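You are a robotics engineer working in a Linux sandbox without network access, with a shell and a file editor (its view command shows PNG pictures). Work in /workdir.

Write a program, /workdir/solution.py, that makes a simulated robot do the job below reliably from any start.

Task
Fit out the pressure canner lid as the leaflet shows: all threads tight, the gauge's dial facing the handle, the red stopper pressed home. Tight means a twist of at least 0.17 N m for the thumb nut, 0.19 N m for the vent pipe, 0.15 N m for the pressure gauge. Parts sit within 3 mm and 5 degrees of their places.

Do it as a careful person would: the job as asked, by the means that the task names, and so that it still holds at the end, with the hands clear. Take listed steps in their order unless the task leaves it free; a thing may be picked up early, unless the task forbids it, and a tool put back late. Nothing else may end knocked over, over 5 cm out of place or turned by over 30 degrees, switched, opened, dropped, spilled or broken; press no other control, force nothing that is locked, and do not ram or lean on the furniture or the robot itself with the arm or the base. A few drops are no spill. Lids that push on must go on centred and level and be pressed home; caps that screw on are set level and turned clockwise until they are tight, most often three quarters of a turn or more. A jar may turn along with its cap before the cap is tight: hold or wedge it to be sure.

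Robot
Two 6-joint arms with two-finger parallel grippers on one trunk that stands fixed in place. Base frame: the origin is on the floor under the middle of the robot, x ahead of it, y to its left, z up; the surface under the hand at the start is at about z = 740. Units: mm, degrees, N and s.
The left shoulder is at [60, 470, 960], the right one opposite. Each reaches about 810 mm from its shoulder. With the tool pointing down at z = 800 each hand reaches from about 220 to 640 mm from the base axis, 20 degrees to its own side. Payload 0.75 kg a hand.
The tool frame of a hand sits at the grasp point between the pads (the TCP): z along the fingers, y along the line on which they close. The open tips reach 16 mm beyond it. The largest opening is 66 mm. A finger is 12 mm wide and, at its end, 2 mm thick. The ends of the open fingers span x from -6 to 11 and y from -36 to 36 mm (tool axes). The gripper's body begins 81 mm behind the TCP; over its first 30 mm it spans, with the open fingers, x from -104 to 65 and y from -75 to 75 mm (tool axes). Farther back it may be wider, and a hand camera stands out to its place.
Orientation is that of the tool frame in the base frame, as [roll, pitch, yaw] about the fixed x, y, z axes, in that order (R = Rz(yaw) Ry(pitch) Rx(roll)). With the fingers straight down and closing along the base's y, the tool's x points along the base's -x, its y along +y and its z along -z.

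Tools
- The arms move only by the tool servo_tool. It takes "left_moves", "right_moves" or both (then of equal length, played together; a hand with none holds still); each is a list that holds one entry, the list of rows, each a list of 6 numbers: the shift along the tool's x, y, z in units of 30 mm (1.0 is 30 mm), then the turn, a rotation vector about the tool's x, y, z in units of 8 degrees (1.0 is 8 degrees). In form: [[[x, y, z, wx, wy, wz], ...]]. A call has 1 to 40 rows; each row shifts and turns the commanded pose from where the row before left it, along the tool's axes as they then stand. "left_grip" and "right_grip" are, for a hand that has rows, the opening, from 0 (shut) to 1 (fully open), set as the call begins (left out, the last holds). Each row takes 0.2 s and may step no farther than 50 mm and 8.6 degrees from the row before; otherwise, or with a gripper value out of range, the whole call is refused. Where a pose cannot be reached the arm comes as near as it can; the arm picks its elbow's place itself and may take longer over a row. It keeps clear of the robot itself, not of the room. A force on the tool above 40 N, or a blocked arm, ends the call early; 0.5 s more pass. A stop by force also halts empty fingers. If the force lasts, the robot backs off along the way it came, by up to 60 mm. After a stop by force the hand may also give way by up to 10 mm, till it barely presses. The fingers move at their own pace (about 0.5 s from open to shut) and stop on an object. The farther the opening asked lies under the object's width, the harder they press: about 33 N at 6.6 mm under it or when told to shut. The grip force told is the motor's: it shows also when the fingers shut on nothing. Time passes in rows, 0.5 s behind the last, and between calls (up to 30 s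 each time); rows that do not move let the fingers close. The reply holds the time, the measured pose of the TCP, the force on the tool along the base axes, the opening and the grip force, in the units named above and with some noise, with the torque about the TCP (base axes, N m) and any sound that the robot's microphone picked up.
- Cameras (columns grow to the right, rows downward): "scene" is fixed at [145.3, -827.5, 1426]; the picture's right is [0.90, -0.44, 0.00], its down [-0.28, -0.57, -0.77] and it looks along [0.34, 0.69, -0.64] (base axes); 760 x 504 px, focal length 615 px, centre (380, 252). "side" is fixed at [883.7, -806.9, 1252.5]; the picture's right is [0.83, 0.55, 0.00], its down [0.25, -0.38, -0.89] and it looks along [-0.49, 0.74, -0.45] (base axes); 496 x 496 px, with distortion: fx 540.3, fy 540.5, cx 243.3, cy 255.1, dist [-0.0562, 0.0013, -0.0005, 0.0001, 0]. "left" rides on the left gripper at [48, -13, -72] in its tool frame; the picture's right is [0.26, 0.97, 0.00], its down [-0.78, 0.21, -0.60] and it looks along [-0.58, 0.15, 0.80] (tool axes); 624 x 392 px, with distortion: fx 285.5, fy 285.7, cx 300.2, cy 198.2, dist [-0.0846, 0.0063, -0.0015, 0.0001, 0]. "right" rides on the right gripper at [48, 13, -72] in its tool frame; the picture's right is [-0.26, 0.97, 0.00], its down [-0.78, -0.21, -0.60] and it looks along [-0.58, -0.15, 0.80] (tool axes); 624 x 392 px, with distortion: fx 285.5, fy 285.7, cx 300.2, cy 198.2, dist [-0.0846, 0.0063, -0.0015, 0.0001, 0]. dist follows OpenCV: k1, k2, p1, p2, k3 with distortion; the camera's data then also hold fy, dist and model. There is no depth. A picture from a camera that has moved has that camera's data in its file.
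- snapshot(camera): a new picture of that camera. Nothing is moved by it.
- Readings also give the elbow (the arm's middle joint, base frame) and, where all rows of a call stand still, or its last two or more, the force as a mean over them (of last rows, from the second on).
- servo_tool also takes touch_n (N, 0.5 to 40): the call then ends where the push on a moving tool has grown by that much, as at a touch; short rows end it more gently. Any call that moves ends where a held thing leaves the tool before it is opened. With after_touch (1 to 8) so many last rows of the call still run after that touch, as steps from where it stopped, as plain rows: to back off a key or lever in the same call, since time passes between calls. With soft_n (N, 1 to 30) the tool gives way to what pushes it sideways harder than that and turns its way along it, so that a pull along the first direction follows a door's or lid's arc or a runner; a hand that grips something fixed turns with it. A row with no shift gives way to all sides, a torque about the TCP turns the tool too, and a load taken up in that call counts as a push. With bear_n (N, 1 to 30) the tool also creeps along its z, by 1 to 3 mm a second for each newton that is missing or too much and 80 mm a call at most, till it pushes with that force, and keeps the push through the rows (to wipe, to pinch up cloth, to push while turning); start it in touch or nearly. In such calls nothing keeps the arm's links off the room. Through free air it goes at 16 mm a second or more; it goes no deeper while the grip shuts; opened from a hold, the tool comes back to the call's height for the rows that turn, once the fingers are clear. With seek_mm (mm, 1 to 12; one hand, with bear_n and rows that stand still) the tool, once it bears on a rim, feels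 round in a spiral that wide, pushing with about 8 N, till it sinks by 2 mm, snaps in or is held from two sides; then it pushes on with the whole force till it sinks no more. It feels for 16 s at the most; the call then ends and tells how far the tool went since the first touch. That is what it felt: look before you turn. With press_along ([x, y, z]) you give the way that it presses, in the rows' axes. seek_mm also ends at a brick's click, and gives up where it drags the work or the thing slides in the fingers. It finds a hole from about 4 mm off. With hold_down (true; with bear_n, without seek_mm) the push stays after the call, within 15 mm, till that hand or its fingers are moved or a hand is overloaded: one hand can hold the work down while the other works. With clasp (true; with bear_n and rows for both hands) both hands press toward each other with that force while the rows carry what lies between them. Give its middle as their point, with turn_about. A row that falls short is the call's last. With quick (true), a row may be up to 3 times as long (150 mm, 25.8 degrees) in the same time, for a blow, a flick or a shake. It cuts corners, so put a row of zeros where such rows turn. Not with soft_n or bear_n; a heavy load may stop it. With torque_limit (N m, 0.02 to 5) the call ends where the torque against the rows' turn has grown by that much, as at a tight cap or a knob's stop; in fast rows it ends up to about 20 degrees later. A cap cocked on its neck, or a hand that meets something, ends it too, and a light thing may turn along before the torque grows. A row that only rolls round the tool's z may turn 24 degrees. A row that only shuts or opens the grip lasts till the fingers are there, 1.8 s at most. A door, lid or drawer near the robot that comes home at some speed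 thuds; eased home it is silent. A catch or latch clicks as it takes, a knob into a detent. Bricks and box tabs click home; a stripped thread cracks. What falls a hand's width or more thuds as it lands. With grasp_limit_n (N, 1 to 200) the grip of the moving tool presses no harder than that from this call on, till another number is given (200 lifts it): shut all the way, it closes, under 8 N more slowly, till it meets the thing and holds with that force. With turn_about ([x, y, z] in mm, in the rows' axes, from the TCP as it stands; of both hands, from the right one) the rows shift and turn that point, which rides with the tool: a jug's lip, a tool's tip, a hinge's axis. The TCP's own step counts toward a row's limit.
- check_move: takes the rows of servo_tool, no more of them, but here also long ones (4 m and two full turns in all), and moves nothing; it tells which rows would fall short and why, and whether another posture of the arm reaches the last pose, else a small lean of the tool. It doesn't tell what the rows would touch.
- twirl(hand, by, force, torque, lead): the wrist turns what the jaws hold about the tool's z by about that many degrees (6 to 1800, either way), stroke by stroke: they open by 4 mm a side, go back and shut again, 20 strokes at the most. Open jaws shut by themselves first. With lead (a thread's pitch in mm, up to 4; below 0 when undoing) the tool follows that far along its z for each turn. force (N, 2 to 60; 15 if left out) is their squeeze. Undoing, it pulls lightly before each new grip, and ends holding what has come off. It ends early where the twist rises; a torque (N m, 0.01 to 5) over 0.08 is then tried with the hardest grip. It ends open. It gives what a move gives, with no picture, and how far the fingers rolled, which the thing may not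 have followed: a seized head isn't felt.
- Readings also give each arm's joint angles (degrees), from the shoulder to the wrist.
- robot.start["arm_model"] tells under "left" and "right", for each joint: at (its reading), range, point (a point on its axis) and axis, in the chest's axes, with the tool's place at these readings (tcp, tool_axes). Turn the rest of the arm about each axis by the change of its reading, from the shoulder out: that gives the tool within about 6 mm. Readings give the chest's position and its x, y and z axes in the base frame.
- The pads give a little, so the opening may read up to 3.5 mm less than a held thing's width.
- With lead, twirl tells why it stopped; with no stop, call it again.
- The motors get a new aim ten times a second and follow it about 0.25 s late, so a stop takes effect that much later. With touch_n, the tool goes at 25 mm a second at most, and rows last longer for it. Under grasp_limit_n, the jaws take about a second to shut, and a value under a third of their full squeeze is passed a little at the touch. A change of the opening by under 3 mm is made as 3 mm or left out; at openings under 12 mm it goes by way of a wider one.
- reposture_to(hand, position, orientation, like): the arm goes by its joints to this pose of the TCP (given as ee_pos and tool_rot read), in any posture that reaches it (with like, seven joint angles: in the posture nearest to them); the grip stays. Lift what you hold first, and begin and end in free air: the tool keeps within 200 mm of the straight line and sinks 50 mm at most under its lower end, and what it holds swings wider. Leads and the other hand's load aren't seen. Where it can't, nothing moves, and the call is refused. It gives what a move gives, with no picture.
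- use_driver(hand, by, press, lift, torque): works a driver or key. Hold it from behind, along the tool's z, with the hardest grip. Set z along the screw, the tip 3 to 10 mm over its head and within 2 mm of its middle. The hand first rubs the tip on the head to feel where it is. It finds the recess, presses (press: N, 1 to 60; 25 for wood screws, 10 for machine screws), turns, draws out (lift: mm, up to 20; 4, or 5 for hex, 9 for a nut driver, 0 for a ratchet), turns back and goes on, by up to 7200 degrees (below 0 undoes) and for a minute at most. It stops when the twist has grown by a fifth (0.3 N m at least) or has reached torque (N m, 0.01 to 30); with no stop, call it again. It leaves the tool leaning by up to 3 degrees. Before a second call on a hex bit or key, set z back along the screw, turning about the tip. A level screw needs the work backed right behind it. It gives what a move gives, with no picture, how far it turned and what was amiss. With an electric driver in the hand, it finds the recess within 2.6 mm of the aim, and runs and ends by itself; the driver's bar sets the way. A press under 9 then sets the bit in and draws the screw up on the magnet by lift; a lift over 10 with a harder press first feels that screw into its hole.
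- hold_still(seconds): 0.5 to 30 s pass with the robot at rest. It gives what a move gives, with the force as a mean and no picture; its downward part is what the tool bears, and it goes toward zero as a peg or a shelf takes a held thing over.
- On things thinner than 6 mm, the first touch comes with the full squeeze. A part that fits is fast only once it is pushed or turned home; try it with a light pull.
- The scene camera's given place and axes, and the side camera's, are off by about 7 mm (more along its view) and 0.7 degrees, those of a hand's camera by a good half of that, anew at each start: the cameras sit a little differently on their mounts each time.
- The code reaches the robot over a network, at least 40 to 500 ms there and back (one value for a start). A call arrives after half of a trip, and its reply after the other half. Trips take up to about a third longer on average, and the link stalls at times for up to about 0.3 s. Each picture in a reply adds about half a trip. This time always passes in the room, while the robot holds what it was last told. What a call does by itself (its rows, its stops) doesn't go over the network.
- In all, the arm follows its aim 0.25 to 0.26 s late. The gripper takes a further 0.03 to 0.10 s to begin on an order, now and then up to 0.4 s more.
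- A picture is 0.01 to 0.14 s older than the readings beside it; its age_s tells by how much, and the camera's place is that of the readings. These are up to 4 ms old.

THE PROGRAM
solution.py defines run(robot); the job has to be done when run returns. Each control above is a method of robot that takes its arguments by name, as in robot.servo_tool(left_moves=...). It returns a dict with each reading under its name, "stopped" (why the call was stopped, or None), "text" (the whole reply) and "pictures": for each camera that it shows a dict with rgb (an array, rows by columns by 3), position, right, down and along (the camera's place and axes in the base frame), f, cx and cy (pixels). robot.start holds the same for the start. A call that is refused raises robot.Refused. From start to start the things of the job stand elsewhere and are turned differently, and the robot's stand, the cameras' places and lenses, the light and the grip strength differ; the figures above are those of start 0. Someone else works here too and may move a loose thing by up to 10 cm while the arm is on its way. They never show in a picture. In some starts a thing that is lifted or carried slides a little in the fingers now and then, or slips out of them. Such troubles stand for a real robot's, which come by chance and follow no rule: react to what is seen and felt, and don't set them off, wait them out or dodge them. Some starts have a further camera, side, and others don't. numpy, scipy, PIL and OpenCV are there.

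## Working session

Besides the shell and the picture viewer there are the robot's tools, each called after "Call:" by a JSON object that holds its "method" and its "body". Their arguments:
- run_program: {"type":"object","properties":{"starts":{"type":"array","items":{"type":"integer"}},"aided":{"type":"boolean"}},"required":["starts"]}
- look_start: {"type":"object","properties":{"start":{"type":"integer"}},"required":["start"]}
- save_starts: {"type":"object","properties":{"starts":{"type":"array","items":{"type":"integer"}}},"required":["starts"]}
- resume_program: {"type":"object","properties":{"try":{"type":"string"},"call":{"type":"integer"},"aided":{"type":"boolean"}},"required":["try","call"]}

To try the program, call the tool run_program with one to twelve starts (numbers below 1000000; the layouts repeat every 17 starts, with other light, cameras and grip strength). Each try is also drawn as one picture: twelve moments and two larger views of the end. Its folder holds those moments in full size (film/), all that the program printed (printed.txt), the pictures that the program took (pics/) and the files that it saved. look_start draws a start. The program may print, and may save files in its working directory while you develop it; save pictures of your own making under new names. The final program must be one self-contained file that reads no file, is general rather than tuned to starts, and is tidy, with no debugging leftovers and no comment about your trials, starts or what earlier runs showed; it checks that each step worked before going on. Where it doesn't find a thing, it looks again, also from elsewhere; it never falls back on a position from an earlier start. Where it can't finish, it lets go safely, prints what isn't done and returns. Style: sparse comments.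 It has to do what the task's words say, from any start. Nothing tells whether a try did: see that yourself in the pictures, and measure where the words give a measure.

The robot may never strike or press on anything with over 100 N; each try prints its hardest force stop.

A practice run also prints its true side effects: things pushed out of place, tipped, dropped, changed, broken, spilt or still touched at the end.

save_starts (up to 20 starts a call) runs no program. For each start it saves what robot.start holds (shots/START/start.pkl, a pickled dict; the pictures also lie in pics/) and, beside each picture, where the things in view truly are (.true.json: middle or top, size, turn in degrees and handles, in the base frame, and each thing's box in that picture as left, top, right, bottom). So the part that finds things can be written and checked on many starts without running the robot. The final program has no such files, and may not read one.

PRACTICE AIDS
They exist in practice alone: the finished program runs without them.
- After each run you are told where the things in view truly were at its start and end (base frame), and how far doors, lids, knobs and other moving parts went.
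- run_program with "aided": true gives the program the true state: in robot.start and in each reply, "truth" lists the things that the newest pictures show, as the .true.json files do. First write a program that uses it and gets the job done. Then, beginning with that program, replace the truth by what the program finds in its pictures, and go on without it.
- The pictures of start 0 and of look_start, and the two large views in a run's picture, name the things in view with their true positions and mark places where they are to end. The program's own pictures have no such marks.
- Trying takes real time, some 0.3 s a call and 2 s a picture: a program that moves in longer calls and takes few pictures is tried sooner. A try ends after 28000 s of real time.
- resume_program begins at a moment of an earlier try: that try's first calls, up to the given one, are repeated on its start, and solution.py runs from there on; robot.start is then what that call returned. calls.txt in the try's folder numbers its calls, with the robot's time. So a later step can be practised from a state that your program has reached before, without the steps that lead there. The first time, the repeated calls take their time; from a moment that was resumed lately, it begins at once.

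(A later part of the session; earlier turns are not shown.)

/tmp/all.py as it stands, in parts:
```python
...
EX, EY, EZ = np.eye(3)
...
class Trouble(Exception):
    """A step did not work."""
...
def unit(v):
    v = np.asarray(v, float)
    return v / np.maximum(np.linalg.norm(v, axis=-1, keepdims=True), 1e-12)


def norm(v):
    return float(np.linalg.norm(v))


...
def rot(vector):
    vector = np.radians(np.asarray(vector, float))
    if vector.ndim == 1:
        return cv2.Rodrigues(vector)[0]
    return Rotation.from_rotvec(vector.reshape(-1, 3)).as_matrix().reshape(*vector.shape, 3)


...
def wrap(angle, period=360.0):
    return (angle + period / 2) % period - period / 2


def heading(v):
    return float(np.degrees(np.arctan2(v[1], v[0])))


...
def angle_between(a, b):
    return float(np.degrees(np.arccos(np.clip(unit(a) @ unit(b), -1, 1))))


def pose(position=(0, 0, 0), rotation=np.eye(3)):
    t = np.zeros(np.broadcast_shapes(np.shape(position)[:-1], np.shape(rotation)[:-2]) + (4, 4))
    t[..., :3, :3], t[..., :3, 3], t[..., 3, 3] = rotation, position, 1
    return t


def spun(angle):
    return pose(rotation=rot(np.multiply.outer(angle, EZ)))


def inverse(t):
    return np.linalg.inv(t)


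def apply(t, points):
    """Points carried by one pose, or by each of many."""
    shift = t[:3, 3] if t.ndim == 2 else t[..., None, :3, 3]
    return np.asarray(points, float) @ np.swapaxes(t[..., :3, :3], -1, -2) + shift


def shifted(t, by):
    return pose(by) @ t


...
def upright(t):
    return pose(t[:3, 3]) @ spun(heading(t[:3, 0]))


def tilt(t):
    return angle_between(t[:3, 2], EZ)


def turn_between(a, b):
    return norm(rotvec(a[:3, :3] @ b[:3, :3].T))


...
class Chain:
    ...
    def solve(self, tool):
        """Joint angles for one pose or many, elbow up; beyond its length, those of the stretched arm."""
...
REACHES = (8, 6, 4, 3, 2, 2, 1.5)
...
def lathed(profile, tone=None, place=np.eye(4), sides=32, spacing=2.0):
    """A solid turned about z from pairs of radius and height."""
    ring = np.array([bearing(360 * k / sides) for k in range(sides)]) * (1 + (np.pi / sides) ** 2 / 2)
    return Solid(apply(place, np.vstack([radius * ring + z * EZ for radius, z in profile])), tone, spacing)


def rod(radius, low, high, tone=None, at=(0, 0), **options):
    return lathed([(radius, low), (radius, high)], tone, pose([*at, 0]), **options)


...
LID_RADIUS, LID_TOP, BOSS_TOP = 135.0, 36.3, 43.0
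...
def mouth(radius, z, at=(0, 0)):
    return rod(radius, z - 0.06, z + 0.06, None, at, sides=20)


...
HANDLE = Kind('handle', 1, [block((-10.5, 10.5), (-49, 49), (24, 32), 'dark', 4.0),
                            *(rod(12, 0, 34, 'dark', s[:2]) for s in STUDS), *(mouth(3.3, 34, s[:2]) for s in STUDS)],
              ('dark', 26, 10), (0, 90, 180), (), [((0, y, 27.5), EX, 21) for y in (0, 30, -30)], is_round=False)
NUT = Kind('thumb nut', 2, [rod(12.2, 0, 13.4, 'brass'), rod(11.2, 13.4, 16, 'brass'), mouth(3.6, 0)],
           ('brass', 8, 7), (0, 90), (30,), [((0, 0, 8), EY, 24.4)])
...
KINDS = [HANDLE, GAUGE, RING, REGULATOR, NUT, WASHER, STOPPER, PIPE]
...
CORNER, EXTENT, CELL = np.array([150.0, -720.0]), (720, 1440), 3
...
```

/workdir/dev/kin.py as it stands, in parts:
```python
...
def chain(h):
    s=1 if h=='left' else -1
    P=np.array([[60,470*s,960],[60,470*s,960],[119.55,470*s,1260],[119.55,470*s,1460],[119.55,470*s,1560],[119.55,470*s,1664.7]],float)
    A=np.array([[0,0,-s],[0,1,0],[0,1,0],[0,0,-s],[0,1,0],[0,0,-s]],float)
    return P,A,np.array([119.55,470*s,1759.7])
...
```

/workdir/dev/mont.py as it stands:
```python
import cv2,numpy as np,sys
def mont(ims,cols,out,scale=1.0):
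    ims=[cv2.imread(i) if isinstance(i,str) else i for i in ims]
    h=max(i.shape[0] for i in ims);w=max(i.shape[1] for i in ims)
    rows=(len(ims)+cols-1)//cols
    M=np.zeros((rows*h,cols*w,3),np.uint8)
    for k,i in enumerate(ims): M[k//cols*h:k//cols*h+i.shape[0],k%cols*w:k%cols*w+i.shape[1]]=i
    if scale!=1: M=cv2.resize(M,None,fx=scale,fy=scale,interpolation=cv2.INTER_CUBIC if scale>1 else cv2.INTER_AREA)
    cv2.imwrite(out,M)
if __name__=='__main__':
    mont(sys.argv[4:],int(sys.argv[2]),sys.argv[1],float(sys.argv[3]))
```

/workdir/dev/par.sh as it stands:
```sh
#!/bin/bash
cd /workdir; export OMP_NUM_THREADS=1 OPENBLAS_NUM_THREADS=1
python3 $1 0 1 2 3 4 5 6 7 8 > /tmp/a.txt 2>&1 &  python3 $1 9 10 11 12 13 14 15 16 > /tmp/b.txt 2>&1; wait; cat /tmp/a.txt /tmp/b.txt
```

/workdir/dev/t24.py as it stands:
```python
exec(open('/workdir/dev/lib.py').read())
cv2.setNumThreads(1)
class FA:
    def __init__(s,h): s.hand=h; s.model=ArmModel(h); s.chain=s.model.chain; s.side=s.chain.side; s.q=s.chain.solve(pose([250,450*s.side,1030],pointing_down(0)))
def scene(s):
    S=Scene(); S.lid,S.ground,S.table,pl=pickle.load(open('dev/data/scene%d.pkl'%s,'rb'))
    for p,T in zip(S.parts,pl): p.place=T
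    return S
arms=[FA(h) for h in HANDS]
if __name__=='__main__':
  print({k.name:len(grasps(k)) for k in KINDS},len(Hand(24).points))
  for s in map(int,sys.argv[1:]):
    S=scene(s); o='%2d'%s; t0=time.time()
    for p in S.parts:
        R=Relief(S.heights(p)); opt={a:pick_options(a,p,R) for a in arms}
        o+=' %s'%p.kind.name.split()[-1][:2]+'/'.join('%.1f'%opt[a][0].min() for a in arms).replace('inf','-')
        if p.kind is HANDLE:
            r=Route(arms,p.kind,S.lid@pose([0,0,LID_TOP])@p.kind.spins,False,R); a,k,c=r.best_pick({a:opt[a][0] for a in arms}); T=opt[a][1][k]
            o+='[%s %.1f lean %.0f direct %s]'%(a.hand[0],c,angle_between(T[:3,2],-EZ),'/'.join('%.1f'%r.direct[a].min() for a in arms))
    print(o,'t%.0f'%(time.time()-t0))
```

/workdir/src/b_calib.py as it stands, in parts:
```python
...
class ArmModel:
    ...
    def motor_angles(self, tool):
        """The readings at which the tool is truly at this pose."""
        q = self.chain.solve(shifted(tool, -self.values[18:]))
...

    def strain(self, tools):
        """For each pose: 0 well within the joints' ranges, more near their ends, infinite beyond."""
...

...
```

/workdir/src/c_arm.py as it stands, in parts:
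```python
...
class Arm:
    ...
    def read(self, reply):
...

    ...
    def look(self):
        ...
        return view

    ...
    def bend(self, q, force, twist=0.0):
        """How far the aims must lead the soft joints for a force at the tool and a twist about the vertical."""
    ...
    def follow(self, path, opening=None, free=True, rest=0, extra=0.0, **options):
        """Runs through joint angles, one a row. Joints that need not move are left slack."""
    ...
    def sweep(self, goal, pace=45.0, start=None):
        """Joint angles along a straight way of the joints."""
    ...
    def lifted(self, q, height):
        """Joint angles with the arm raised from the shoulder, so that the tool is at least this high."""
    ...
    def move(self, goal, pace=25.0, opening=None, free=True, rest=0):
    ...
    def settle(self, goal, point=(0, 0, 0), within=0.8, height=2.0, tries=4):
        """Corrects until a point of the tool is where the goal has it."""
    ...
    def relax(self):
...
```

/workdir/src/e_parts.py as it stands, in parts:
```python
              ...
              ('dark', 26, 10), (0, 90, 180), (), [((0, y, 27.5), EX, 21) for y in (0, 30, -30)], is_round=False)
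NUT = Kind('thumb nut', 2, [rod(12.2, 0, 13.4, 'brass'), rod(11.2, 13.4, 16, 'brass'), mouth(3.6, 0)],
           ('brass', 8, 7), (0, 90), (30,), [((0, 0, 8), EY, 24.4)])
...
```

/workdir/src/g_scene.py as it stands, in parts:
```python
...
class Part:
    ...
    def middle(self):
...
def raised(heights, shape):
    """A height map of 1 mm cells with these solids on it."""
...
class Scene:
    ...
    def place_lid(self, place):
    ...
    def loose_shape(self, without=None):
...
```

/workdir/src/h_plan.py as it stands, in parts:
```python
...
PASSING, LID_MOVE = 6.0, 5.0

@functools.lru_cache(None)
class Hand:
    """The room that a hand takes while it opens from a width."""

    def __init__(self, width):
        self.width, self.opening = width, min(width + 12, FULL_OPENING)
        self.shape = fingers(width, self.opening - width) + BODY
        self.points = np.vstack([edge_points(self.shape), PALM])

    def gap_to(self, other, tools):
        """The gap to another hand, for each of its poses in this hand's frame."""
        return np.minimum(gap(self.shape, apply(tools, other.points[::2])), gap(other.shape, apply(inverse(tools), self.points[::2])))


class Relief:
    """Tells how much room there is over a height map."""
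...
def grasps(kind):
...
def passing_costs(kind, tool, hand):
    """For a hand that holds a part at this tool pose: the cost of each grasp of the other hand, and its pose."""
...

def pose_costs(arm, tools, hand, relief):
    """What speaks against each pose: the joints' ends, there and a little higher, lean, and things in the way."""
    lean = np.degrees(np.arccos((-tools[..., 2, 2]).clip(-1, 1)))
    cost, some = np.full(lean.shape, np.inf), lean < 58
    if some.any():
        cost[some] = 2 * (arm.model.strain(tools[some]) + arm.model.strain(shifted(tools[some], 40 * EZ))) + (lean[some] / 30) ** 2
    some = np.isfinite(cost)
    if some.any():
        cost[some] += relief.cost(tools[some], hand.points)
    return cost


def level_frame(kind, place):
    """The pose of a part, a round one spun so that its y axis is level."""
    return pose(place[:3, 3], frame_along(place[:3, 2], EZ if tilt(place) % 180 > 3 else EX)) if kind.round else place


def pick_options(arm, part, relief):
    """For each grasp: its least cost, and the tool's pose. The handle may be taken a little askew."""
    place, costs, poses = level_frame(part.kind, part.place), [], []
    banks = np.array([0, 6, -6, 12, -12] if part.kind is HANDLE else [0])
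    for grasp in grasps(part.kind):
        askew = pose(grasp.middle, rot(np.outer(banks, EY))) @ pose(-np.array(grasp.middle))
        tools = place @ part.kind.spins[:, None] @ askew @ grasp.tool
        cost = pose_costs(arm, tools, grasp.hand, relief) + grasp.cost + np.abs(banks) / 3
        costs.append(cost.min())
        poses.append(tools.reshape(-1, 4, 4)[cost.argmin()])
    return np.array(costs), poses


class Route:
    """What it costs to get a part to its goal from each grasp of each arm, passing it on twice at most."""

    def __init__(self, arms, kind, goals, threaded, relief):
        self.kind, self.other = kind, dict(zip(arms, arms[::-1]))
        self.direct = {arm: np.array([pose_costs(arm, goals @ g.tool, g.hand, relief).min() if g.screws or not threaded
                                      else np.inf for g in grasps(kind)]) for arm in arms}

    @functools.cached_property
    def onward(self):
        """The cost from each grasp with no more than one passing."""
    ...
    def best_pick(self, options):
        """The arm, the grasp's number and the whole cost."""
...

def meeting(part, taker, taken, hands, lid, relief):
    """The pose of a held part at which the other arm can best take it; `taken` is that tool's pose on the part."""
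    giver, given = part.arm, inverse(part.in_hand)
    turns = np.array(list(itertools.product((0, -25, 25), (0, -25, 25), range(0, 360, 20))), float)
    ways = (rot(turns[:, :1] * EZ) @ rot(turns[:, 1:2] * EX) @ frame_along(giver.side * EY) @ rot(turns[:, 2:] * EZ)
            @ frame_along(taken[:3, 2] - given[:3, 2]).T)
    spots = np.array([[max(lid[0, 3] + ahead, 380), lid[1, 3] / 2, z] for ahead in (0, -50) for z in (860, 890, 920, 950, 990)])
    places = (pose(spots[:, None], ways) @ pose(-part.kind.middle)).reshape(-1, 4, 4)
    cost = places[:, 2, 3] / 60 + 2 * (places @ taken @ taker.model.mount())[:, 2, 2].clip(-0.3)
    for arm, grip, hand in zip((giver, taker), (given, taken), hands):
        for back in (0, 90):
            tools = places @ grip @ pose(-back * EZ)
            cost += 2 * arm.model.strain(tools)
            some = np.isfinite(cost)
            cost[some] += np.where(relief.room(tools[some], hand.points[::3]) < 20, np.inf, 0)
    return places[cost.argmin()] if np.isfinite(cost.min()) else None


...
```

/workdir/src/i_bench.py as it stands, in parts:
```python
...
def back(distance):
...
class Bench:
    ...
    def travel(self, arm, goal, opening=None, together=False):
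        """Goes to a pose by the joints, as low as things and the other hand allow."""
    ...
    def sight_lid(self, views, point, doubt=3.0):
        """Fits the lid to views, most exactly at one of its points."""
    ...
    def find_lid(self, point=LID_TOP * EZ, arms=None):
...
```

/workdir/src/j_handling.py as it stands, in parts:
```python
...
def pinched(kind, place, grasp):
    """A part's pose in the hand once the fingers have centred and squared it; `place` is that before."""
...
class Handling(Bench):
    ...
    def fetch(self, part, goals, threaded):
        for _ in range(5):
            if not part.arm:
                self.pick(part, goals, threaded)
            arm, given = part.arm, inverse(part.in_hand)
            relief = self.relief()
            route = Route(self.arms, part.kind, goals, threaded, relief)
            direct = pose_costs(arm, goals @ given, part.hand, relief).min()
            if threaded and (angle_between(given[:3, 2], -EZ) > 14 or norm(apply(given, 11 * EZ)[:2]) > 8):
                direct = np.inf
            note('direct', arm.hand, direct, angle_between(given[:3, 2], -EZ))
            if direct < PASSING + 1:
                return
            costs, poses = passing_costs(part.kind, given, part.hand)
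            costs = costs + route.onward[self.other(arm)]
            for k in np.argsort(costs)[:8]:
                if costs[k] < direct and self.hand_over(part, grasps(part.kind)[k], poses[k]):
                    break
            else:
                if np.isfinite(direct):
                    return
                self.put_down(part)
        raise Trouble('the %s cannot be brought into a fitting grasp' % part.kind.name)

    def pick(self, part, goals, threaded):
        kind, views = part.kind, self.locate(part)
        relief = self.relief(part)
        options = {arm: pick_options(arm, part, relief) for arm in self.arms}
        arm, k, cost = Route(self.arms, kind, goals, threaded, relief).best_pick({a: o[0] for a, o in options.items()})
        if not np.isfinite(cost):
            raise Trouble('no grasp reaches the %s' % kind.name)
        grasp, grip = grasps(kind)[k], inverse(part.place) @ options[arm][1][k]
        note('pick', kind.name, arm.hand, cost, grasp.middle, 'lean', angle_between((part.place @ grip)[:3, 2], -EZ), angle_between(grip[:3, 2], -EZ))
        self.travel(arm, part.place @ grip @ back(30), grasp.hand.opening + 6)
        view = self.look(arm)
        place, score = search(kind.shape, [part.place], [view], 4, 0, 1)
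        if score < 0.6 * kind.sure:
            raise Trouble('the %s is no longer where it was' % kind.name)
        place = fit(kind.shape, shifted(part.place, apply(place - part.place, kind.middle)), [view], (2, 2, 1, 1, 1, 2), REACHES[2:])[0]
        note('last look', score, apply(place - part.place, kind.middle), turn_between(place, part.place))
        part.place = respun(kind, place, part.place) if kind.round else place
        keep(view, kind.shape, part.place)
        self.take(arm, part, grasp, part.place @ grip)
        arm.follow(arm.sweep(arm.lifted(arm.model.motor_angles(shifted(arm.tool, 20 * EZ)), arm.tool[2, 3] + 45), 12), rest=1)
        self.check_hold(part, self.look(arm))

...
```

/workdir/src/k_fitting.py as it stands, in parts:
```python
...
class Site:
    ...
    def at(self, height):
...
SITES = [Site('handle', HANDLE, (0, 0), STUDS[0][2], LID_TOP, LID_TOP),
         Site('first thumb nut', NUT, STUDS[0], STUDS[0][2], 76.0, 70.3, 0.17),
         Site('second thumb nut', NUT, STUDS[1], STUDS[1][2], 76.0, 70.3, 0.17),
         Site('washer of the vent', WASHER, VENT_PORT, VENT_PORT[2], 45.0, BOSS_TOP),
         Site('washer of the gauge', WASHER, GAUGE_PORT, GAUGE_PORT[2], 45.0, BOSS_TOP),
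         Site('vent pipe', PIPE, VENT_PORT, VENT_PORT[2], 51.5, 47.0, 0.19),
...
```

View /workdir/v/a.png

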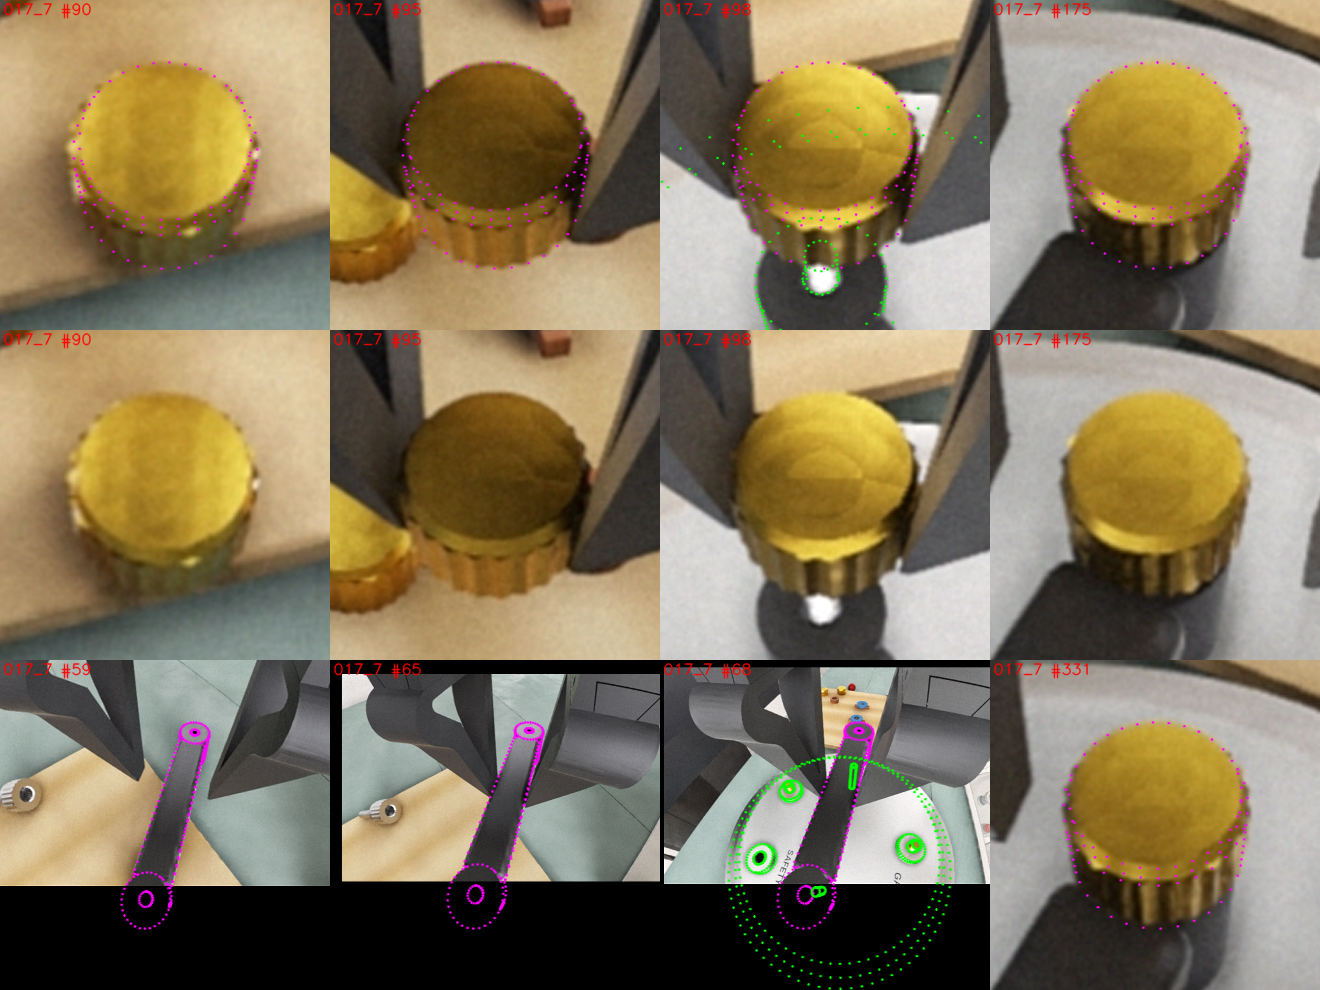

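```bash
cd /workdir; cat > dev/ed.py <<'E'
import re
def sub(f,a,b):
    f='/workdir/src/'+[x for x in __import__('os').listdir('/workdir/src') if x.startswith(f)][0]
    s=open(f).read(); assert s.count(a)==1,(f,s.count(a),a); open(f,'w').write(s.replace(a,b))
def between(f,a,b,new):
    """replaces from a up to (not including) b; b None = to the end"""
    f='/workdir/src/'+[x for x in __import__('os').listdir('/workdir/src') if x.startswith(f)][0]
    s=open(f).read(); assert s.count(a)==1,(f,s.count(a),a); i=s.index(a); j=len(s) if b is None else s.index(b,i+1); open(f,'w').write(s[:i]+new+s[j:])
E
python3 - <<'E'
exec(open('/workdir/dev/ed.py').read())
between('h_','@functools.lru_cache(None)\ndef passing_row','def pose_costs','''@functools.lru_cache(None)
def passing_table(kind):
    return np.array([passing_costs(kind, grasp.tool, grasp.hand)[0] for grasp in grasps(kind)])


def passed_on(kind, costs, times):
    """The least cost of each grasp of each arm, where the part may also change hands so many times."""
    for _ in range(times):
        costs = {arm: np.minimum(own, (passing_table(kind) + other).min(1))
                 for (arm, own), other in zip(costs.items(), reversed(costs.values()))}
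    return costs


''')
between('h_','def pose_costs','def level_frame','''def reach_costs(arm, tools):
    """What speaks against each pose: lean, and the joints' ends, there and a little higher."""
    lean = np.degrees(np.arccos((-tools[..., 2, 2]).clip(-1, 1)))
    cost, some = np.full(lean.shape, np.inf), lean < 58
    if some.any():
        cost[some] = 2 * (arm.model.strain(tools[some]) + arm.model.strain(shifted(tools[some], 40 * EZ))) + (lean[some] / 30) ** 2
    return cost


def pose_costs(arm, tools, hand, relief):
    """The same, with the things in the way."""
    cost = reach_costs(arm, tools)
    some = np.isfinite(cost)
    if some.any():
        cost[some] += relief.cost(tools[some], hand.points)
    return cost


''')
between('h_','class Route:','def meeting','''def delivery_costs(arms, kind, goals, threaded, relief):
    """For each grasp of each arm, the cost of bringing a part to the best of its goals."""
    return {arm: np.array([pose_costs(arm, goals @ g.tool, g.hand, relief).min() if g.screws or not threaded else np.inf
                           for g in grasps(kind)]) for arm in arms}


''')
sub('j_',"""            route = Route(self.arms, part.kind, goals, threaded, relief)
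""","")
sub('j_',"""            costs = costs + route.onward[self.other(arm)]
""","""            costs += passed_on(part.kind, delivery_costs(self.arms, part.kind, goals, threaded, relief), 1)[self.other(arm)]
""")
sub('j_',"""        arm, k, cost = Route(self.arms, kind, goals, threaded, relief).best_pick({a: o[0] for a, o in options.items()})
        if not np.isfinite(cost):
            raise Trouble('no grasp reaches the %s' % kind.name)
""","""        onward = passed_on(kind, delivery_costs(self.arms, kind, goals, threaded, relief), 2)
        costs = np.array([options[arm][0] + onward[arm] for arm in self.arms])
        which, k = np.unravel_index(costs.argmin(), costs.shape)
        arm, cost = self.arms[which], costs.min()
        if not np.isfinite(cost):
            raise Trouble('no grasp gets the %s to its place' % kind.name)
""")
sub('j_',"[view], (2, 2, 1, 1, 1, 2), REACHES[2:])","[view], (2, 2, 0.1, 0.3, 0.3, 2), REACHES[2:])")
sub('j_',"""        arm.follow(arm.sweep(arm.lifted(arm.model.motor_angles(shifted(arm.tool, 20 * EZ)), arm.tool[2, 3] + 45), 12), rest=1)
""","""        up = list(arm.line(shifted(arm.tool, 25 * EZ), 7))
        arm.follow(up + arm.sweep(arm.lifted(up[-1], arm.tool[2, 3] + 45), 12, up[-1]), rest=1)
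""")
sub('e_',"[rod(12.2, 0, 13.4, 'brass'), rod(11.2, 13.4, 16, 'brass'), mouth(3.6, 0)]","[lathed([(12.2, 0), (12.2, 13.5), (11.2, 16)], 'brass'), mouth(3.6, 0)]")
E
cat > src/l_staging.py <<'E'


# ---------------------------------------------------------------- sliding the lid within reach

LID_DRAG, LID_TWIST = 4.0, 0.38


def near_enough(lid, goal, distance, angle):
    return norm((lid - goal)[:2, 3]) < distance and turn_between(lid, goal) < angle


def lid_way(start, goal):
    """Poses in small steps; the lid is turned at that end of its way which is nearer to the robot."""
    shift, turn = (goal - start)[:3, 3] * [1, 1, 0], wrap(heading(goal[:3, 0]) - heading(start[:3, 0]))
    slides = [(shift / count, 0) for count in [int(np.ceil(norm(shift) / 14))] for _ in range(count) if norm(shift) > 8]
    turns = [(0 * EZ, turn / count) for count in [int(np.ceil(abs(turn) / 10))] for _ in range(count) if abs(turn) > 4]
    way = [start]
    for step, angle in slides + turns if shift[0] < 0 else turns + slides:
        way.append(shifted(way[-1], step) @ spun(angle))
    return np.array(way)


class Staging(Fitting):
    """Drags the lid by its handle where a site is out of an arm's reach."""

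    def stations(self, home):
        """The lid's pose, then those that it can be slid to without touching anything or tipping off the table."""
        scene = self.scene
        heights = raised(scene.ground, scene.loose_shape())[::CELL, ::CELL]
        room = CELL * ndimage.distance_transform_edt(heights < heights.min() + 3)
        inland = CELL * ndimage.distance_transform_edt(np.maximum.accumulate(scene.table, 0))
        spots = []
        for shift in itertools.product(range(0, -121, -30), range(-40, 41, 20), [0]):
            line = np.linspace(scene.lid[:2, 3], home[:2, 3] + shift[:2], 12)
            cells = tuple(np.rint((line - CORNER) / CELL).astype(int).T)
            if room[cells].min() > min(LID_RADIUS + 10, room[cells][0] - 2) and inland[cells][-1] > 100:
                spots.append(shifted(home, np.array(shift)))
        return np.array([scene.lid] + [spot @ spun(turn) for spot in spots for turn in np.arange(0.0, 360, 30)])

    def site_costs(self, site, part, lids):
        """What it costs to fit a part, for each pose of the lid."""
        kind, relief = site.kind, self.relief(part)
        fetch = passed_on(kind, {arm: pick_options(arm, part, relief)[0] for arm in self.arms}, 2)
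        goals = (lids @ site.at(site.slid))[:, None] @ kind.spins[::2 if kind.round else 1]
        costs = [np.full(len(lids), 60.0)]
        for arm, cost in fetch.items():
            leans = {}
            for k in np.argsort(cost)[:np.isfinite(cost).sum()]:
                grasp = grasps(kind)[k]
                if grasp.screws or not site.twist:
                    leans.setdefault(round(angle_between(grasp.tool[:3, 2], -EZ)), (grasp.tool, cost[k]))
            costs += [cost + reach_costs(arm, goals @ tool).min(1) for lean, (tool, cost) in leans.items() if lean < 58]
        return np.min(costs, 0)

    def stage(self, work, home):
        """Moves the lid if that pays for the work that is left: pairs of site and part."""
        lids = self.stations(home)
        ahead = np.array([0 if near_enough(lid, home, 35, 20) else LID_MOVE for lid in lids])
        for site, part in reversed([pair for pair in work if pair[1].place is not None]):
            ahead = np.minimum(ahead, ahead.min() + LID_MOVE) + self.site_costs(site, part, lids)
        moves = np.array([LID_MOVE + norm((lid - lids[0])[:3, 3]) / 100 + turn_between(lid, lids[0]) / 120 for lid in lids])
        best = (ahead + moves * (np.arange(len(lids)) > 0)).argmin()
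        note('stage', len(lids), ahead[0], ahead[best], (lids[best] - home)[:2, 3], heading((inverse(home) @ lids[best])[:3, 0]))
        if best:
            self.move_lid(lids[best], 12, 7)

    def move_lid(self, goal, distance, angle):
        for _ in range(6):
            self.find_lid()
            if near_enough(self.scene.lid, goal, distance, angle):
                return
            self.drag(lid_way(self.scene.lid, goal))

    def drag(self, way):
        """Takes the handle, and draws the lid as far along a way as one grasp allows."""
        scene, relief = self.scene, self.relief()
        handle = next(part for part in scene.parts if part.kind is HANDLE)
        bare, choices = Relief(scene.ground), []
        for arm, grasp, spin in itertools.product(self.arms, grasps(HANDLE), HANDLE.spins):
            grip = handle.on_lid @ spin @ grasp.tool
            if not any(grasp.middle[:2]) and grip[2, 2] < -0.6:
                costs = pose_costs(arm, way @ grip, grasp.hand, bare)
                count = int(np.argmax(np.r_[costs, np.inf] > 7))
                if count > 1:
                    cost = costs[:count].mean() + relief.cost(way[0] @ grip, grasp.hand.points) + grasp.cost
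                    choices.append((cost + 3 * (count < len(way)) - 4 * count / len(way), arm, grasp, grip, count))
        cost, arm, grasp, grip, count = min(choices, key=lambda choice: choice[0], default=[np.inf] * 5)
        if not np.isfinite(cost):
            raise Trouble('the lid cannot be slid')
        note('drag', arm.hand, cost, count, len(way), angle_between(grip[:3, 2], -EZ))
        self.travel(arm, scene.lid @ grip @ back(35), grasp.hand.opening + 6)
        if not self.sight_lid([self.look(arm)], grip[:3, 3]):
            raise Trouble('the lid is no longer where it was')
        self.close_on(arm, grasp, scene.lid @ grip, 'handle')
        grip, lag = inverse(scene.lid) @ arm.tool, np.zeros(6)
        for start, goal in zip(way, way[1:count]):
            shift, turn = (goal - start)[:3, 3], heading((inverse(start) @ goal)[:3, 0])
            path = arm.line(goal @ grip, 8)
            push = arm.bend(path[-1], LID_DRAG * unit(shift), LID_TWIST * np.sign(round(turn)))
            arm.follow(path, free=False, extra=push + lag)
            lag = np.clip(lag + 0.4 * (path[-1] - arm.q), -3, 3)
            scene.place_lid(upright(arm.tool @ inverse(grip)))
            scene.lid[2, 3] = way[0, 2, 3]
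            note('  dragged', (arm.tool @ inverse(grip) - goal)[:3, 3], heading((inverse(goal) @ scene.lid)[:3, 0]), tilt(arm.tool @ inverse(grip)), arm.opening)
        arm.relax()
        arm.grip(grasp.hand.opening + 6)
        scene.place_lid(scene.lid)
        arm.move(arm.tool @ back(45), 8, free=False)
E
python3 - <<'E'
exec(open('/workdir/dev/ed.py').read())
between('j_','    def take(self','    def release','''    def close_on(self, arm, grasp, tool, name):
        """Goes round a thing with open fingers, and shuts them. Returns the tool's pose before that."""
        arm.move(tool @ back(12), 8, grasp.hand.opening)
        arm.settle(tool @ back(12), 12 * EZ, 1.5, 3, 2)
        arm.move(tool, 4, free=False)
        arm.settle(tool, 12 * EZ, 1.3, 1.5, 2)
        before = arm.tool
        arm.grip(0)
        note('shut', apply(inverse(tool) @ before, 12 * EZ) - 12 * EZ, arm.opening, grasp.hand.width)
        if not -5 < arm.opening - grasp.hand.width < 3:
            arm.grip(grasp.hand.opening)
            arm.move(tool @ back(35), 8)
            raise Trouble('the fingers did not close on the %s' % name)
        return before

    def take(self, arm, part, grasp, tool):
        tool = self.close_on(arm, grasp, tool, part.kind.name)
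        part.arm, part.hand, part.in_hand = arm, grasp.hand, pinched(part.kind, inverse(tool) @ part.place, grasp)

''')
E
cat > dev/t26.py <<'E'
exec(open('/workdir/dev/t24.py').read().split("if __name__")[0])
def note(*a): print('   ',*[np.round(x,1) if not isinstance(x,str) else x for x in a],end='')
t=time.time()
for k in KINDS:
    t=time.time(); passing_table(k); print(k.name,len(grasps(k)),'%.1f'%(time.time()-t),end='; ')
print()
class B(Staging):
    def __init__(s,S): s.arms=arms; s.scene=S
    def move_lid(s,g,*a): s.scene.place_lid(g)
for s in map(int,sys.argv[1:]):
    S=scene(s); b=B(S); home=S.lid.copy(); t0=time.time(); used=set(); work=[]
    for site in SITES:
        p=next(p for p in S.parts if p.kind is site.kind and id(p) not in used); used.add(id(p)); work.append((site,p))
    o='%2d'%s
    for k,(site,p) in enumerate(work):
        if k:
            before=S.lid.copy(); note=lambda *a:None; b.stage(work[k:],home)
            if np.any(before!=S.lid): o+=' MOVE%s%+d'%(np.round((S.lid-home)[:2,3]).astype(int),heading((inverse(home)@S.lid)[:3,0]))
        o+=' %s%.1f'%(site.kind.name.split()[-1][:2],b.site_costs(site,p,S.lid[None])[0])
        p.on_lid=site.at(site.home); S.place_lid(S.lid)
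    print(o,'t%.0f'%(time.time()-t0),flush=True)
E
time dev/par.sh dev/t26.py
```

```text
handle 116 8.6; gauge 174 20.4; weight ring 48 2.8; regulator 30 1.0; thumb nut 48 2.8; washer 48 2.8; stopper 48 2.8; vent pipe 48 2.8; 
 0 ha9.9 MOVE[-30 -20]+0 nu8.2 nu60.0 wa2.3 MOVE[-90  20]+119 wa0.5 pi7.9 ga9.6 MOVE[-90  20]-149 st0.5 re0.5 ri1.0 ri1.0 t6
 1 ha2.0 MOVE[-90   0]+0 nu2.6 MOVE[-90   0]-120 nu0.7 wa0.5 MOVE[-90   0]+150 wa0.0 pi7.8 ga7.9 st0.5 re0.0 ri0.0 ri0.8 t6
 2 ha1.0 nu2.5 MOVE[-90  20]+119 nu2.2 wa0.8 wa0.0 pi7.7 ga7.3 st0.6 re0.0 ri0.3 ri0.9 t6
 3 ha2.4 MOVE[-60  20]+0 nu0.1 MOVE[-90  20]-90 nu0.1 wa0.0 MOVE[-90  20]+59 wa0.0 pi7.7 ga7.5 st2.0 re0.0 ri0.4 ri0.4 t6
 4 ha0.4 nu1.9 MOVE[-90  20]+29 nu0.1 wa0.0 wa0.0 pi7.9 ga7.3 st0.0 re0.5 ri0.2 ri0.3 t6
 5 ha16.1 MOVE[-90  40]-150 nu0.7 nu0.2 wa2.0 wa0.0 pi8.0 ga8.3 st1.5 re0.5 ri0.4 ri0.1 t6
 6 ha10.8 MOVE[-90  40]+120 nu5.9 nu1.8 wa0.8 wa0.0 pi7.7 ga8.4 st0.7 re0.1 ri0.0 ri0.1 t6
 7 ha0.2 nu2.6 MOVE[-90   0]+0 nu1.8 wa0.0 wa0.0 pi7.8 ga7.7 st6.5 re0.3 ri0.8 ri0.0 t6
 8 ha4.6 MOVE[-120   20]+119 nu5.0 nu1.3 wa2.0 wa0.0 pi8.0 ga7.3 st2.0 re0.5 ri0.5 ri0.3 t6
handle 116 8.6; gauge 174 20.5; weight ring 48 2.8; regulator 30 1.0; thumb nut 48 2.8; washer 48 2.9; stopper 48 2.8; vent pipe 48 2.8; 
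 9 ha3.1 MOVE[-90   0]+180 nu15.7 nu2.0 wa3.1 wa0.5 pi7.7 ga8.7 st0.7 re0.0 ri0.0 ri0.6 t6
10 ha60.0 MOVE[-90  20]-59 nu0.0 nu1.0 wa1.1 wa0.0 pi7.7 ga7.3 st2.2 re0.0 ri0.1 ri0.6 t6
11 ha9.7 MOVE[-120   20]-150 nu7.3 nu2.0 wa3.2 wa2.0 pi9.0 ga14.8 st0.5 re0.5 ri1.4 ri0.8 t6
12 ha0.9 MOVE[-90  40]+90 nu8.4 nu0.2 wa0.3 wa0.0 pi7.7 ga7.3 st0.5 re0.5 ri0.0 ri0.3 t6
13 ha0.3 nu0.3 nu0.8 wa0.1 wa0.5 MOVE[-60 -20]+29 pi8.1 ga7.3 st0.1 re0.0 ri0.0 ri0.6 t6
14 ha1.7 MOVE[-30  20]+0 nu3.3 MOVE[-60  20]-90 nu0.0 wa0.0 MOVE[-60  20]+119 wa0.0 pi7.8 ga7.3 st2.0 re0.1 ri1.4 ri1.4 t6
15 ha0.0 nu0.3 MOVE[-90   0]+90 nu0.5 wa0.0 wa0.0 pi8.0 ga7.3 st0.6 re0.1 ri0.0 ri0.5 t6
16 ha4.5 MOVE[-60  20]+0 nu0.1 MOVE[-90  20]-90 nu0.0 wa0.0 MOVE[-90  20]+119 wa0.0 pi7.7 ga7.3 st2.1 re0.5 ri0.1 ri0.4 t6
real	1m37.238s
user	3m3.090s
sys	0m3.423s
```

```bash
cd /workdir; cat > dev/t27.py <<'E'
exec(open('/workdir/dev/t24.py').read().split("if __name__")[0])
for s,kind in ((0,NUT),(9,NUT),(10,HANDLE),(5,HANDLE),(6,HANDLE),(11,HANDLE),(0,HANDLE)):
    S=scene(s)
    for p in S.parts:
        if p.kind is not kind: continue
        R=Relief(S.heights(p)); print(s,kind.name,p.middle,'tilt %.0f'%tilt(p.place),'dir %.0f'%heading(p.place[:3,1]),'lid',S.lid[:2,3])
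        for a in arms:
            c,T=pick_options(a,p,R); k=np.argsort(c)[:5]
            print('   ',a.hand,[(round(c[i],1),grasps(kind)[i].middle[1],round(angle_between(grasps(kind)[i].tool[:3,2],-EZ)),round(angle_between(T[i][:3,2],-EZ))) for i in k if np.isfinite(c[i])])
E
python3 dev/t27.py | sed 's/np.float64//g'; python3 dev/mont.py v/a.png 3 1.5 v/o00.png v/o10.png v/o05.png v/o06.png v/o11.png v/o09.png
```

```text
0 thumb nut [432.24  31.23 749.66] tilt 180 dir 90 lid [ 505.85 -107.19]
    left [((0.2), 0, 165, 15), ((0.3), 0, 165, 15), ((0.4), 0, 180, 0), ((1.0), 0, 150, 30), ((1.0), 0, 150, 30)]
    right [((1.2), 0, 165, 15), ((1.4), 0, 165, 15), ((1.6), 0, 165, 15), ((1.8), 0, 165, 15), ((2.9), 0, 150, 30)]
0 thumb nut [506.84  75.93 757.12] tilt 0 dir 90 lid [ 505.85 -107.19]
    left [((0.3), 0, 15, 15), ((0.3), 0, 15, 15), ((1.1), 0, 30, 30), ((1.2), 0, 15, 15), ((1.2), 0, 15, 15)]
    right []
9 thumb nut [335.05 113.76 751.04] tilt 34 dir 10 lid [468.94 -55.49]
    left [((0.3), 0, 30, 9), ((0.4), 0, 30, 16), ((0.6), 0, 45, 14), ((0.7), 0, 15, 23), ((0.9), 0, 15, 23)]
    right [((0.7), 0, 15, 23), ((1.0), 0, 15, 23), ((1.5), 0, 15, 23), ((1.5), 0, 15, 23), ((1.6), 0, 0, 34)]
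9 thumb nut [296.69 160.43 751.06] tilt 34 dir -110 lid [468.94 -55.49]
    left [((0.5), 0, 30, 16), ((0.5), 0, 30, 16), ((0.5), 0, 15, 22), ((0.6), 0, 45, 15), ((0.7), 0, 15, 22)]
    right [((2.5), 0, 45, 30), ((2.6), 0, 45, 30), ((2.7), 0, 30, 31), ((3.0), 0, 30, 31), ((3.2), 0, 45, 30)]
10 handle [693.41 310.39 767.48] tilt 5 dir 55 lid [488.81  -2.83]
    left []
    right []
5 handle [640.92 272.09 754.92] tilt 0 dir 71 lid [456.02 -48.61]
    left [((4.3), 0, 0, 12), ((4.6), 30, 0, 12), ((4.7), 0, 15, 19), ((4.7), 0, 15, 19), ((4.9), 30, 15, 19)]
    right []
6 handle [658.01 319.68 756.94] tilt 6 dir 81 lid [490.51  -3.15]
    left [((5.2), 0, 0, 10), ((5.3), 30, 0, 10), ((5.6), -30, 0, 10), ((5.7), 0, 15, 22), ((5.8), 0, 15, 22)]
    right []
11 handle [679.39 212.48 762.18] tilt 5 dir -39 lid [523.03 -97.41]
    left [((1.0), 30, 30, 25), ((1.9), 30, 30, 25), ((2.0), 0, 45, 40), ((2.0), 0, 30, 25), ((2.2), -30, 30, 25)]
    right []
0 handle [604.05 230.9  765.48] tilt 0 dir -69 lid [ 505.85 -107.19]
    left [((0.3), 0, 15, 15), ((0.3), 0, 15, 15), ((0.5), 30, 15, 15), ((0.6), 30, 0, 0), ((0.8), -30, 15, 15)]
    right []
```

View /workdir/v/a.png

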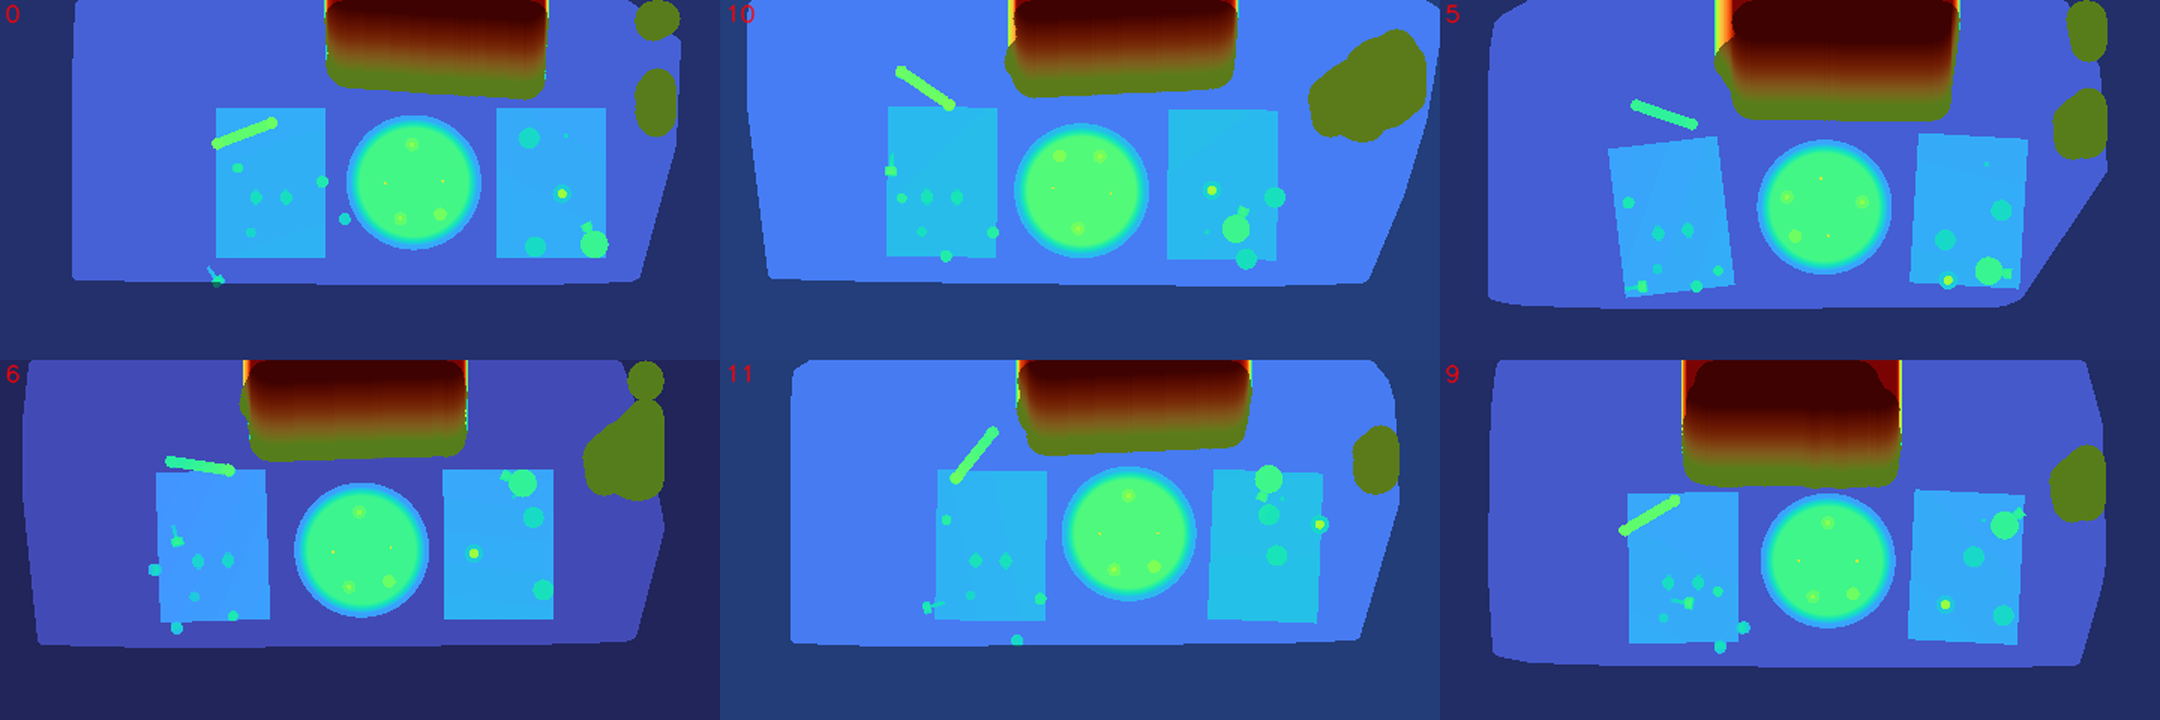

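```bash
cd /workdir; cat > dev/t27.py <<'E'
exec(open('/workdir/dev/t24.py').read().split("if __name__")[0])
S=scene(10); p=S.parts[0]; a=arms[0]; R=Relief(S.heights(p)); out=[]
for g in grasps(HANDLE):
  for bank in (0,12,-12,18,-18,24,-24,30,-30):
    for sp in HANDLE.spins:
        T=p.place@sp@pose(g.middle,rot(bank*EY))@pose(-np.array(g.middle))@g.tool
        if T[2,2]>-0.5: continue
        q=a.chain.solve(T); out.append((float(reach_costs(a,T[None])[0]),bank,g.middle[1],round(angle_between(g.tool[:3,2],-EZ)),q.round(),float(R.cost(T,g.hand.points))))
for b in (0,12,18,24,30):
    for o in sorted([o for o in out if abs(o[1])==b],key=lambda o:(o[0],-o[4][2]))[:3]: print(o)
T=passing_table(NUT); G=grasps(NUT)
for k,g in enumerate(G):
    if g.cost==0: print(round(angle_between(g.tool[:3,2],-EZ)),[round(angle_between(G[j].tool[:3,2],-EZ)) for j in np.flatnonzero(np.isfinite(T[k])) if G[j].cost==0],np.isfinite(T[k]).sum())
E
python3 dev/t27.py | sed 's/np.float64//g'
```

```text
(inf, 0, 0, 60, array([ 30.,  86.,  11., -59.,  85., -91.]), inf)
(inf, 0, 0, 60, array([ 30.,  85.,  11., -59.,  85., -91.]), inf)
(inf, 0, 0, 45, array([ 27.,  82.,  11., -44.,  86., -97.]), 0.0)
(inf, 12, 30, 45, array([ 30.,  72.,  31., -45.,  73., 100.]), 0.0)
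(inf, -12, -30, 45, array([ 30.,  72.,  31., -45.,  73., -80.]), 0.0)
(inf, 12, 30, 45, array([ 29.,  72.,  30., -45.,  73., 100.]), 0.0)
(1.481702724085301, -18, -30, 15, array([ 20.,  62.,  41., -11.,  62., -99.]), 0.0)
(1.5566999183197079, 18, 30, 15, array([ 20.,  62.,  40., -11.,  62.,  81.]), 0.0)
(1.6152413169921425, -18, -30, 15, array([ 20.,  63.,  40., -11.,  62., -99.]), 0.0)
(0.6584839250121295, -24, -30, 15, array([ 20.,  56.,  53., -11.,  49., -97.]), 0.0)
(0.6673239522754693, 24, 30, 15, array([ 19.,  57.,  53., -11.,  49.,  83.]), 0.0)
(0.6732372257519148, -24, -30, 15, array([ 19.,  57.,  53., -11.,  49., -97.]), 0.0)
(0.7102993699595991, -30, -30, 0, array([  13.,   55.,   56.,   14.,   46., -119.]), 0.0)
(0.7166681762010509, -30, -30, 0, array([  14.,   56.,   55.,   14.,   46., -118.]), 0.0)
(0.7173886054749996, 30, 30, 0, array([13., 56., 55., 14., 47., 61.]), 0.0)
180 [90, 75, 60, 45, 30, 15, 0, 15, 30, 45, 60, 75, 90] 26
165 [75, 60, 45, 30, 15, 0, 15, 30, 45, 60, 75] 22
150 [60, 45, 30, 15, 0, 15, 30, 45] 15
135 [30, 15, 0, 15, 30] 10
120 [30, 15, 0, 15] 8
105 [15, 0, 15] 6
90 [180, 0] 4
75 [180, 165, 165] 6
60 [180, 165, 150, 150, 165] 10
45 [180, 165, 150, 135, 150, 165] 13
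30 [180, 165, 150, 135, 120, 120, 135, 150, 165] 18
15 [180, 165, 150, 135, 120, 105, 105, 120, 135, 150, 165] 22
0 [180, 165, 150, 135, 120, 105, 90, 90, 105, 120, 135, 150, 165] 26
15 [180, 165, 150, 135, 120, 105, 105, 120, 135, 150, 165] 22
30 [180, 165, 150, 135, 120, 135, 150, 165] 15
45 [180, 165, 150, 150, 165] 10
60 [180, 165, 150, 165] 8
75 [180, 165, 165] 6
90 [180, 0] 4
105 [15, 0, 15] 6
120 [30, 15, 0, 15, 30] 10
135 [45, 30, 15, 0, 15, 30] 13
150 [60, 45, 30, 15, 0, 15, 30, 45, 60] 18
165 [75, 60, 45, 30, 15, 0, 15, 30, 45, 60, 75] 22
```

```bash
cd /workdir; python3 - <<'E'
exec(open('/workdir/dev/ed.py').read())
sub('h_',"np.array([0, 6, -6, 12, -12] if","np.array([0, 6, -6, 12, -12, 17, -17] if")
E
cat > dev/t27.py <<'E'
exec(open('/workdir/dev/t26.py').read().split("t=time.time()\nfor k in KINDS")[0])
class B(Staging):
    def __init__(s,S): s.arms=arms; s.scene=S
S=scene(0); b=B(S); home=S.lid.copy(); N=[p for p in S.parts if p.kind is NUT]
S.parts[0].on_lid=SITES[0].at(36.3); N[0].on_lid=SITES[1].at(70); S.place_lid(shifted(home,np.array([-30,-20,0])))
L=b.stations(home); print(len(L),{tuple((l-home)[:2,3].round()) for l in L}); c=b.site_costs(SITES[2],N[1],L); print(c.min(), (L[c.argmin()]-home)[:2,3])
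R=b.relief(N[1]); o={arm: pick_options(arm, N[1], R)[0] for arm in arms}; f=passed_on(NUT,o,2)
for a in arms: print([(round(angle_between(g.tool[:3,2],-EZ)),round(x,1)) for g,x in zip(grasps(NUT),f[a]) if g.screws])
E
python3 dev/t27.py | sed 's/np.float64//g'
```

```text
145 {((-60.0), (20.0)), ((0.0), (20.0)), ((-60.0), (0.0)), ((0.0), (0.0)), ((-90.0), (20.0)), ((-30.0), (20.0)), ((-90.0), (0.0)), ((-30.0), (0.0)), ((-60.0), (-20.0)), ((0.0), (-20.0)), ((-90.0), (-20.0)), ((-30.0), (-20.0))}
60.0 [-30. -20.]
[(0, (4.2)), (0, (4.9))]
[(0, (inf)), (0, (inf))]
```

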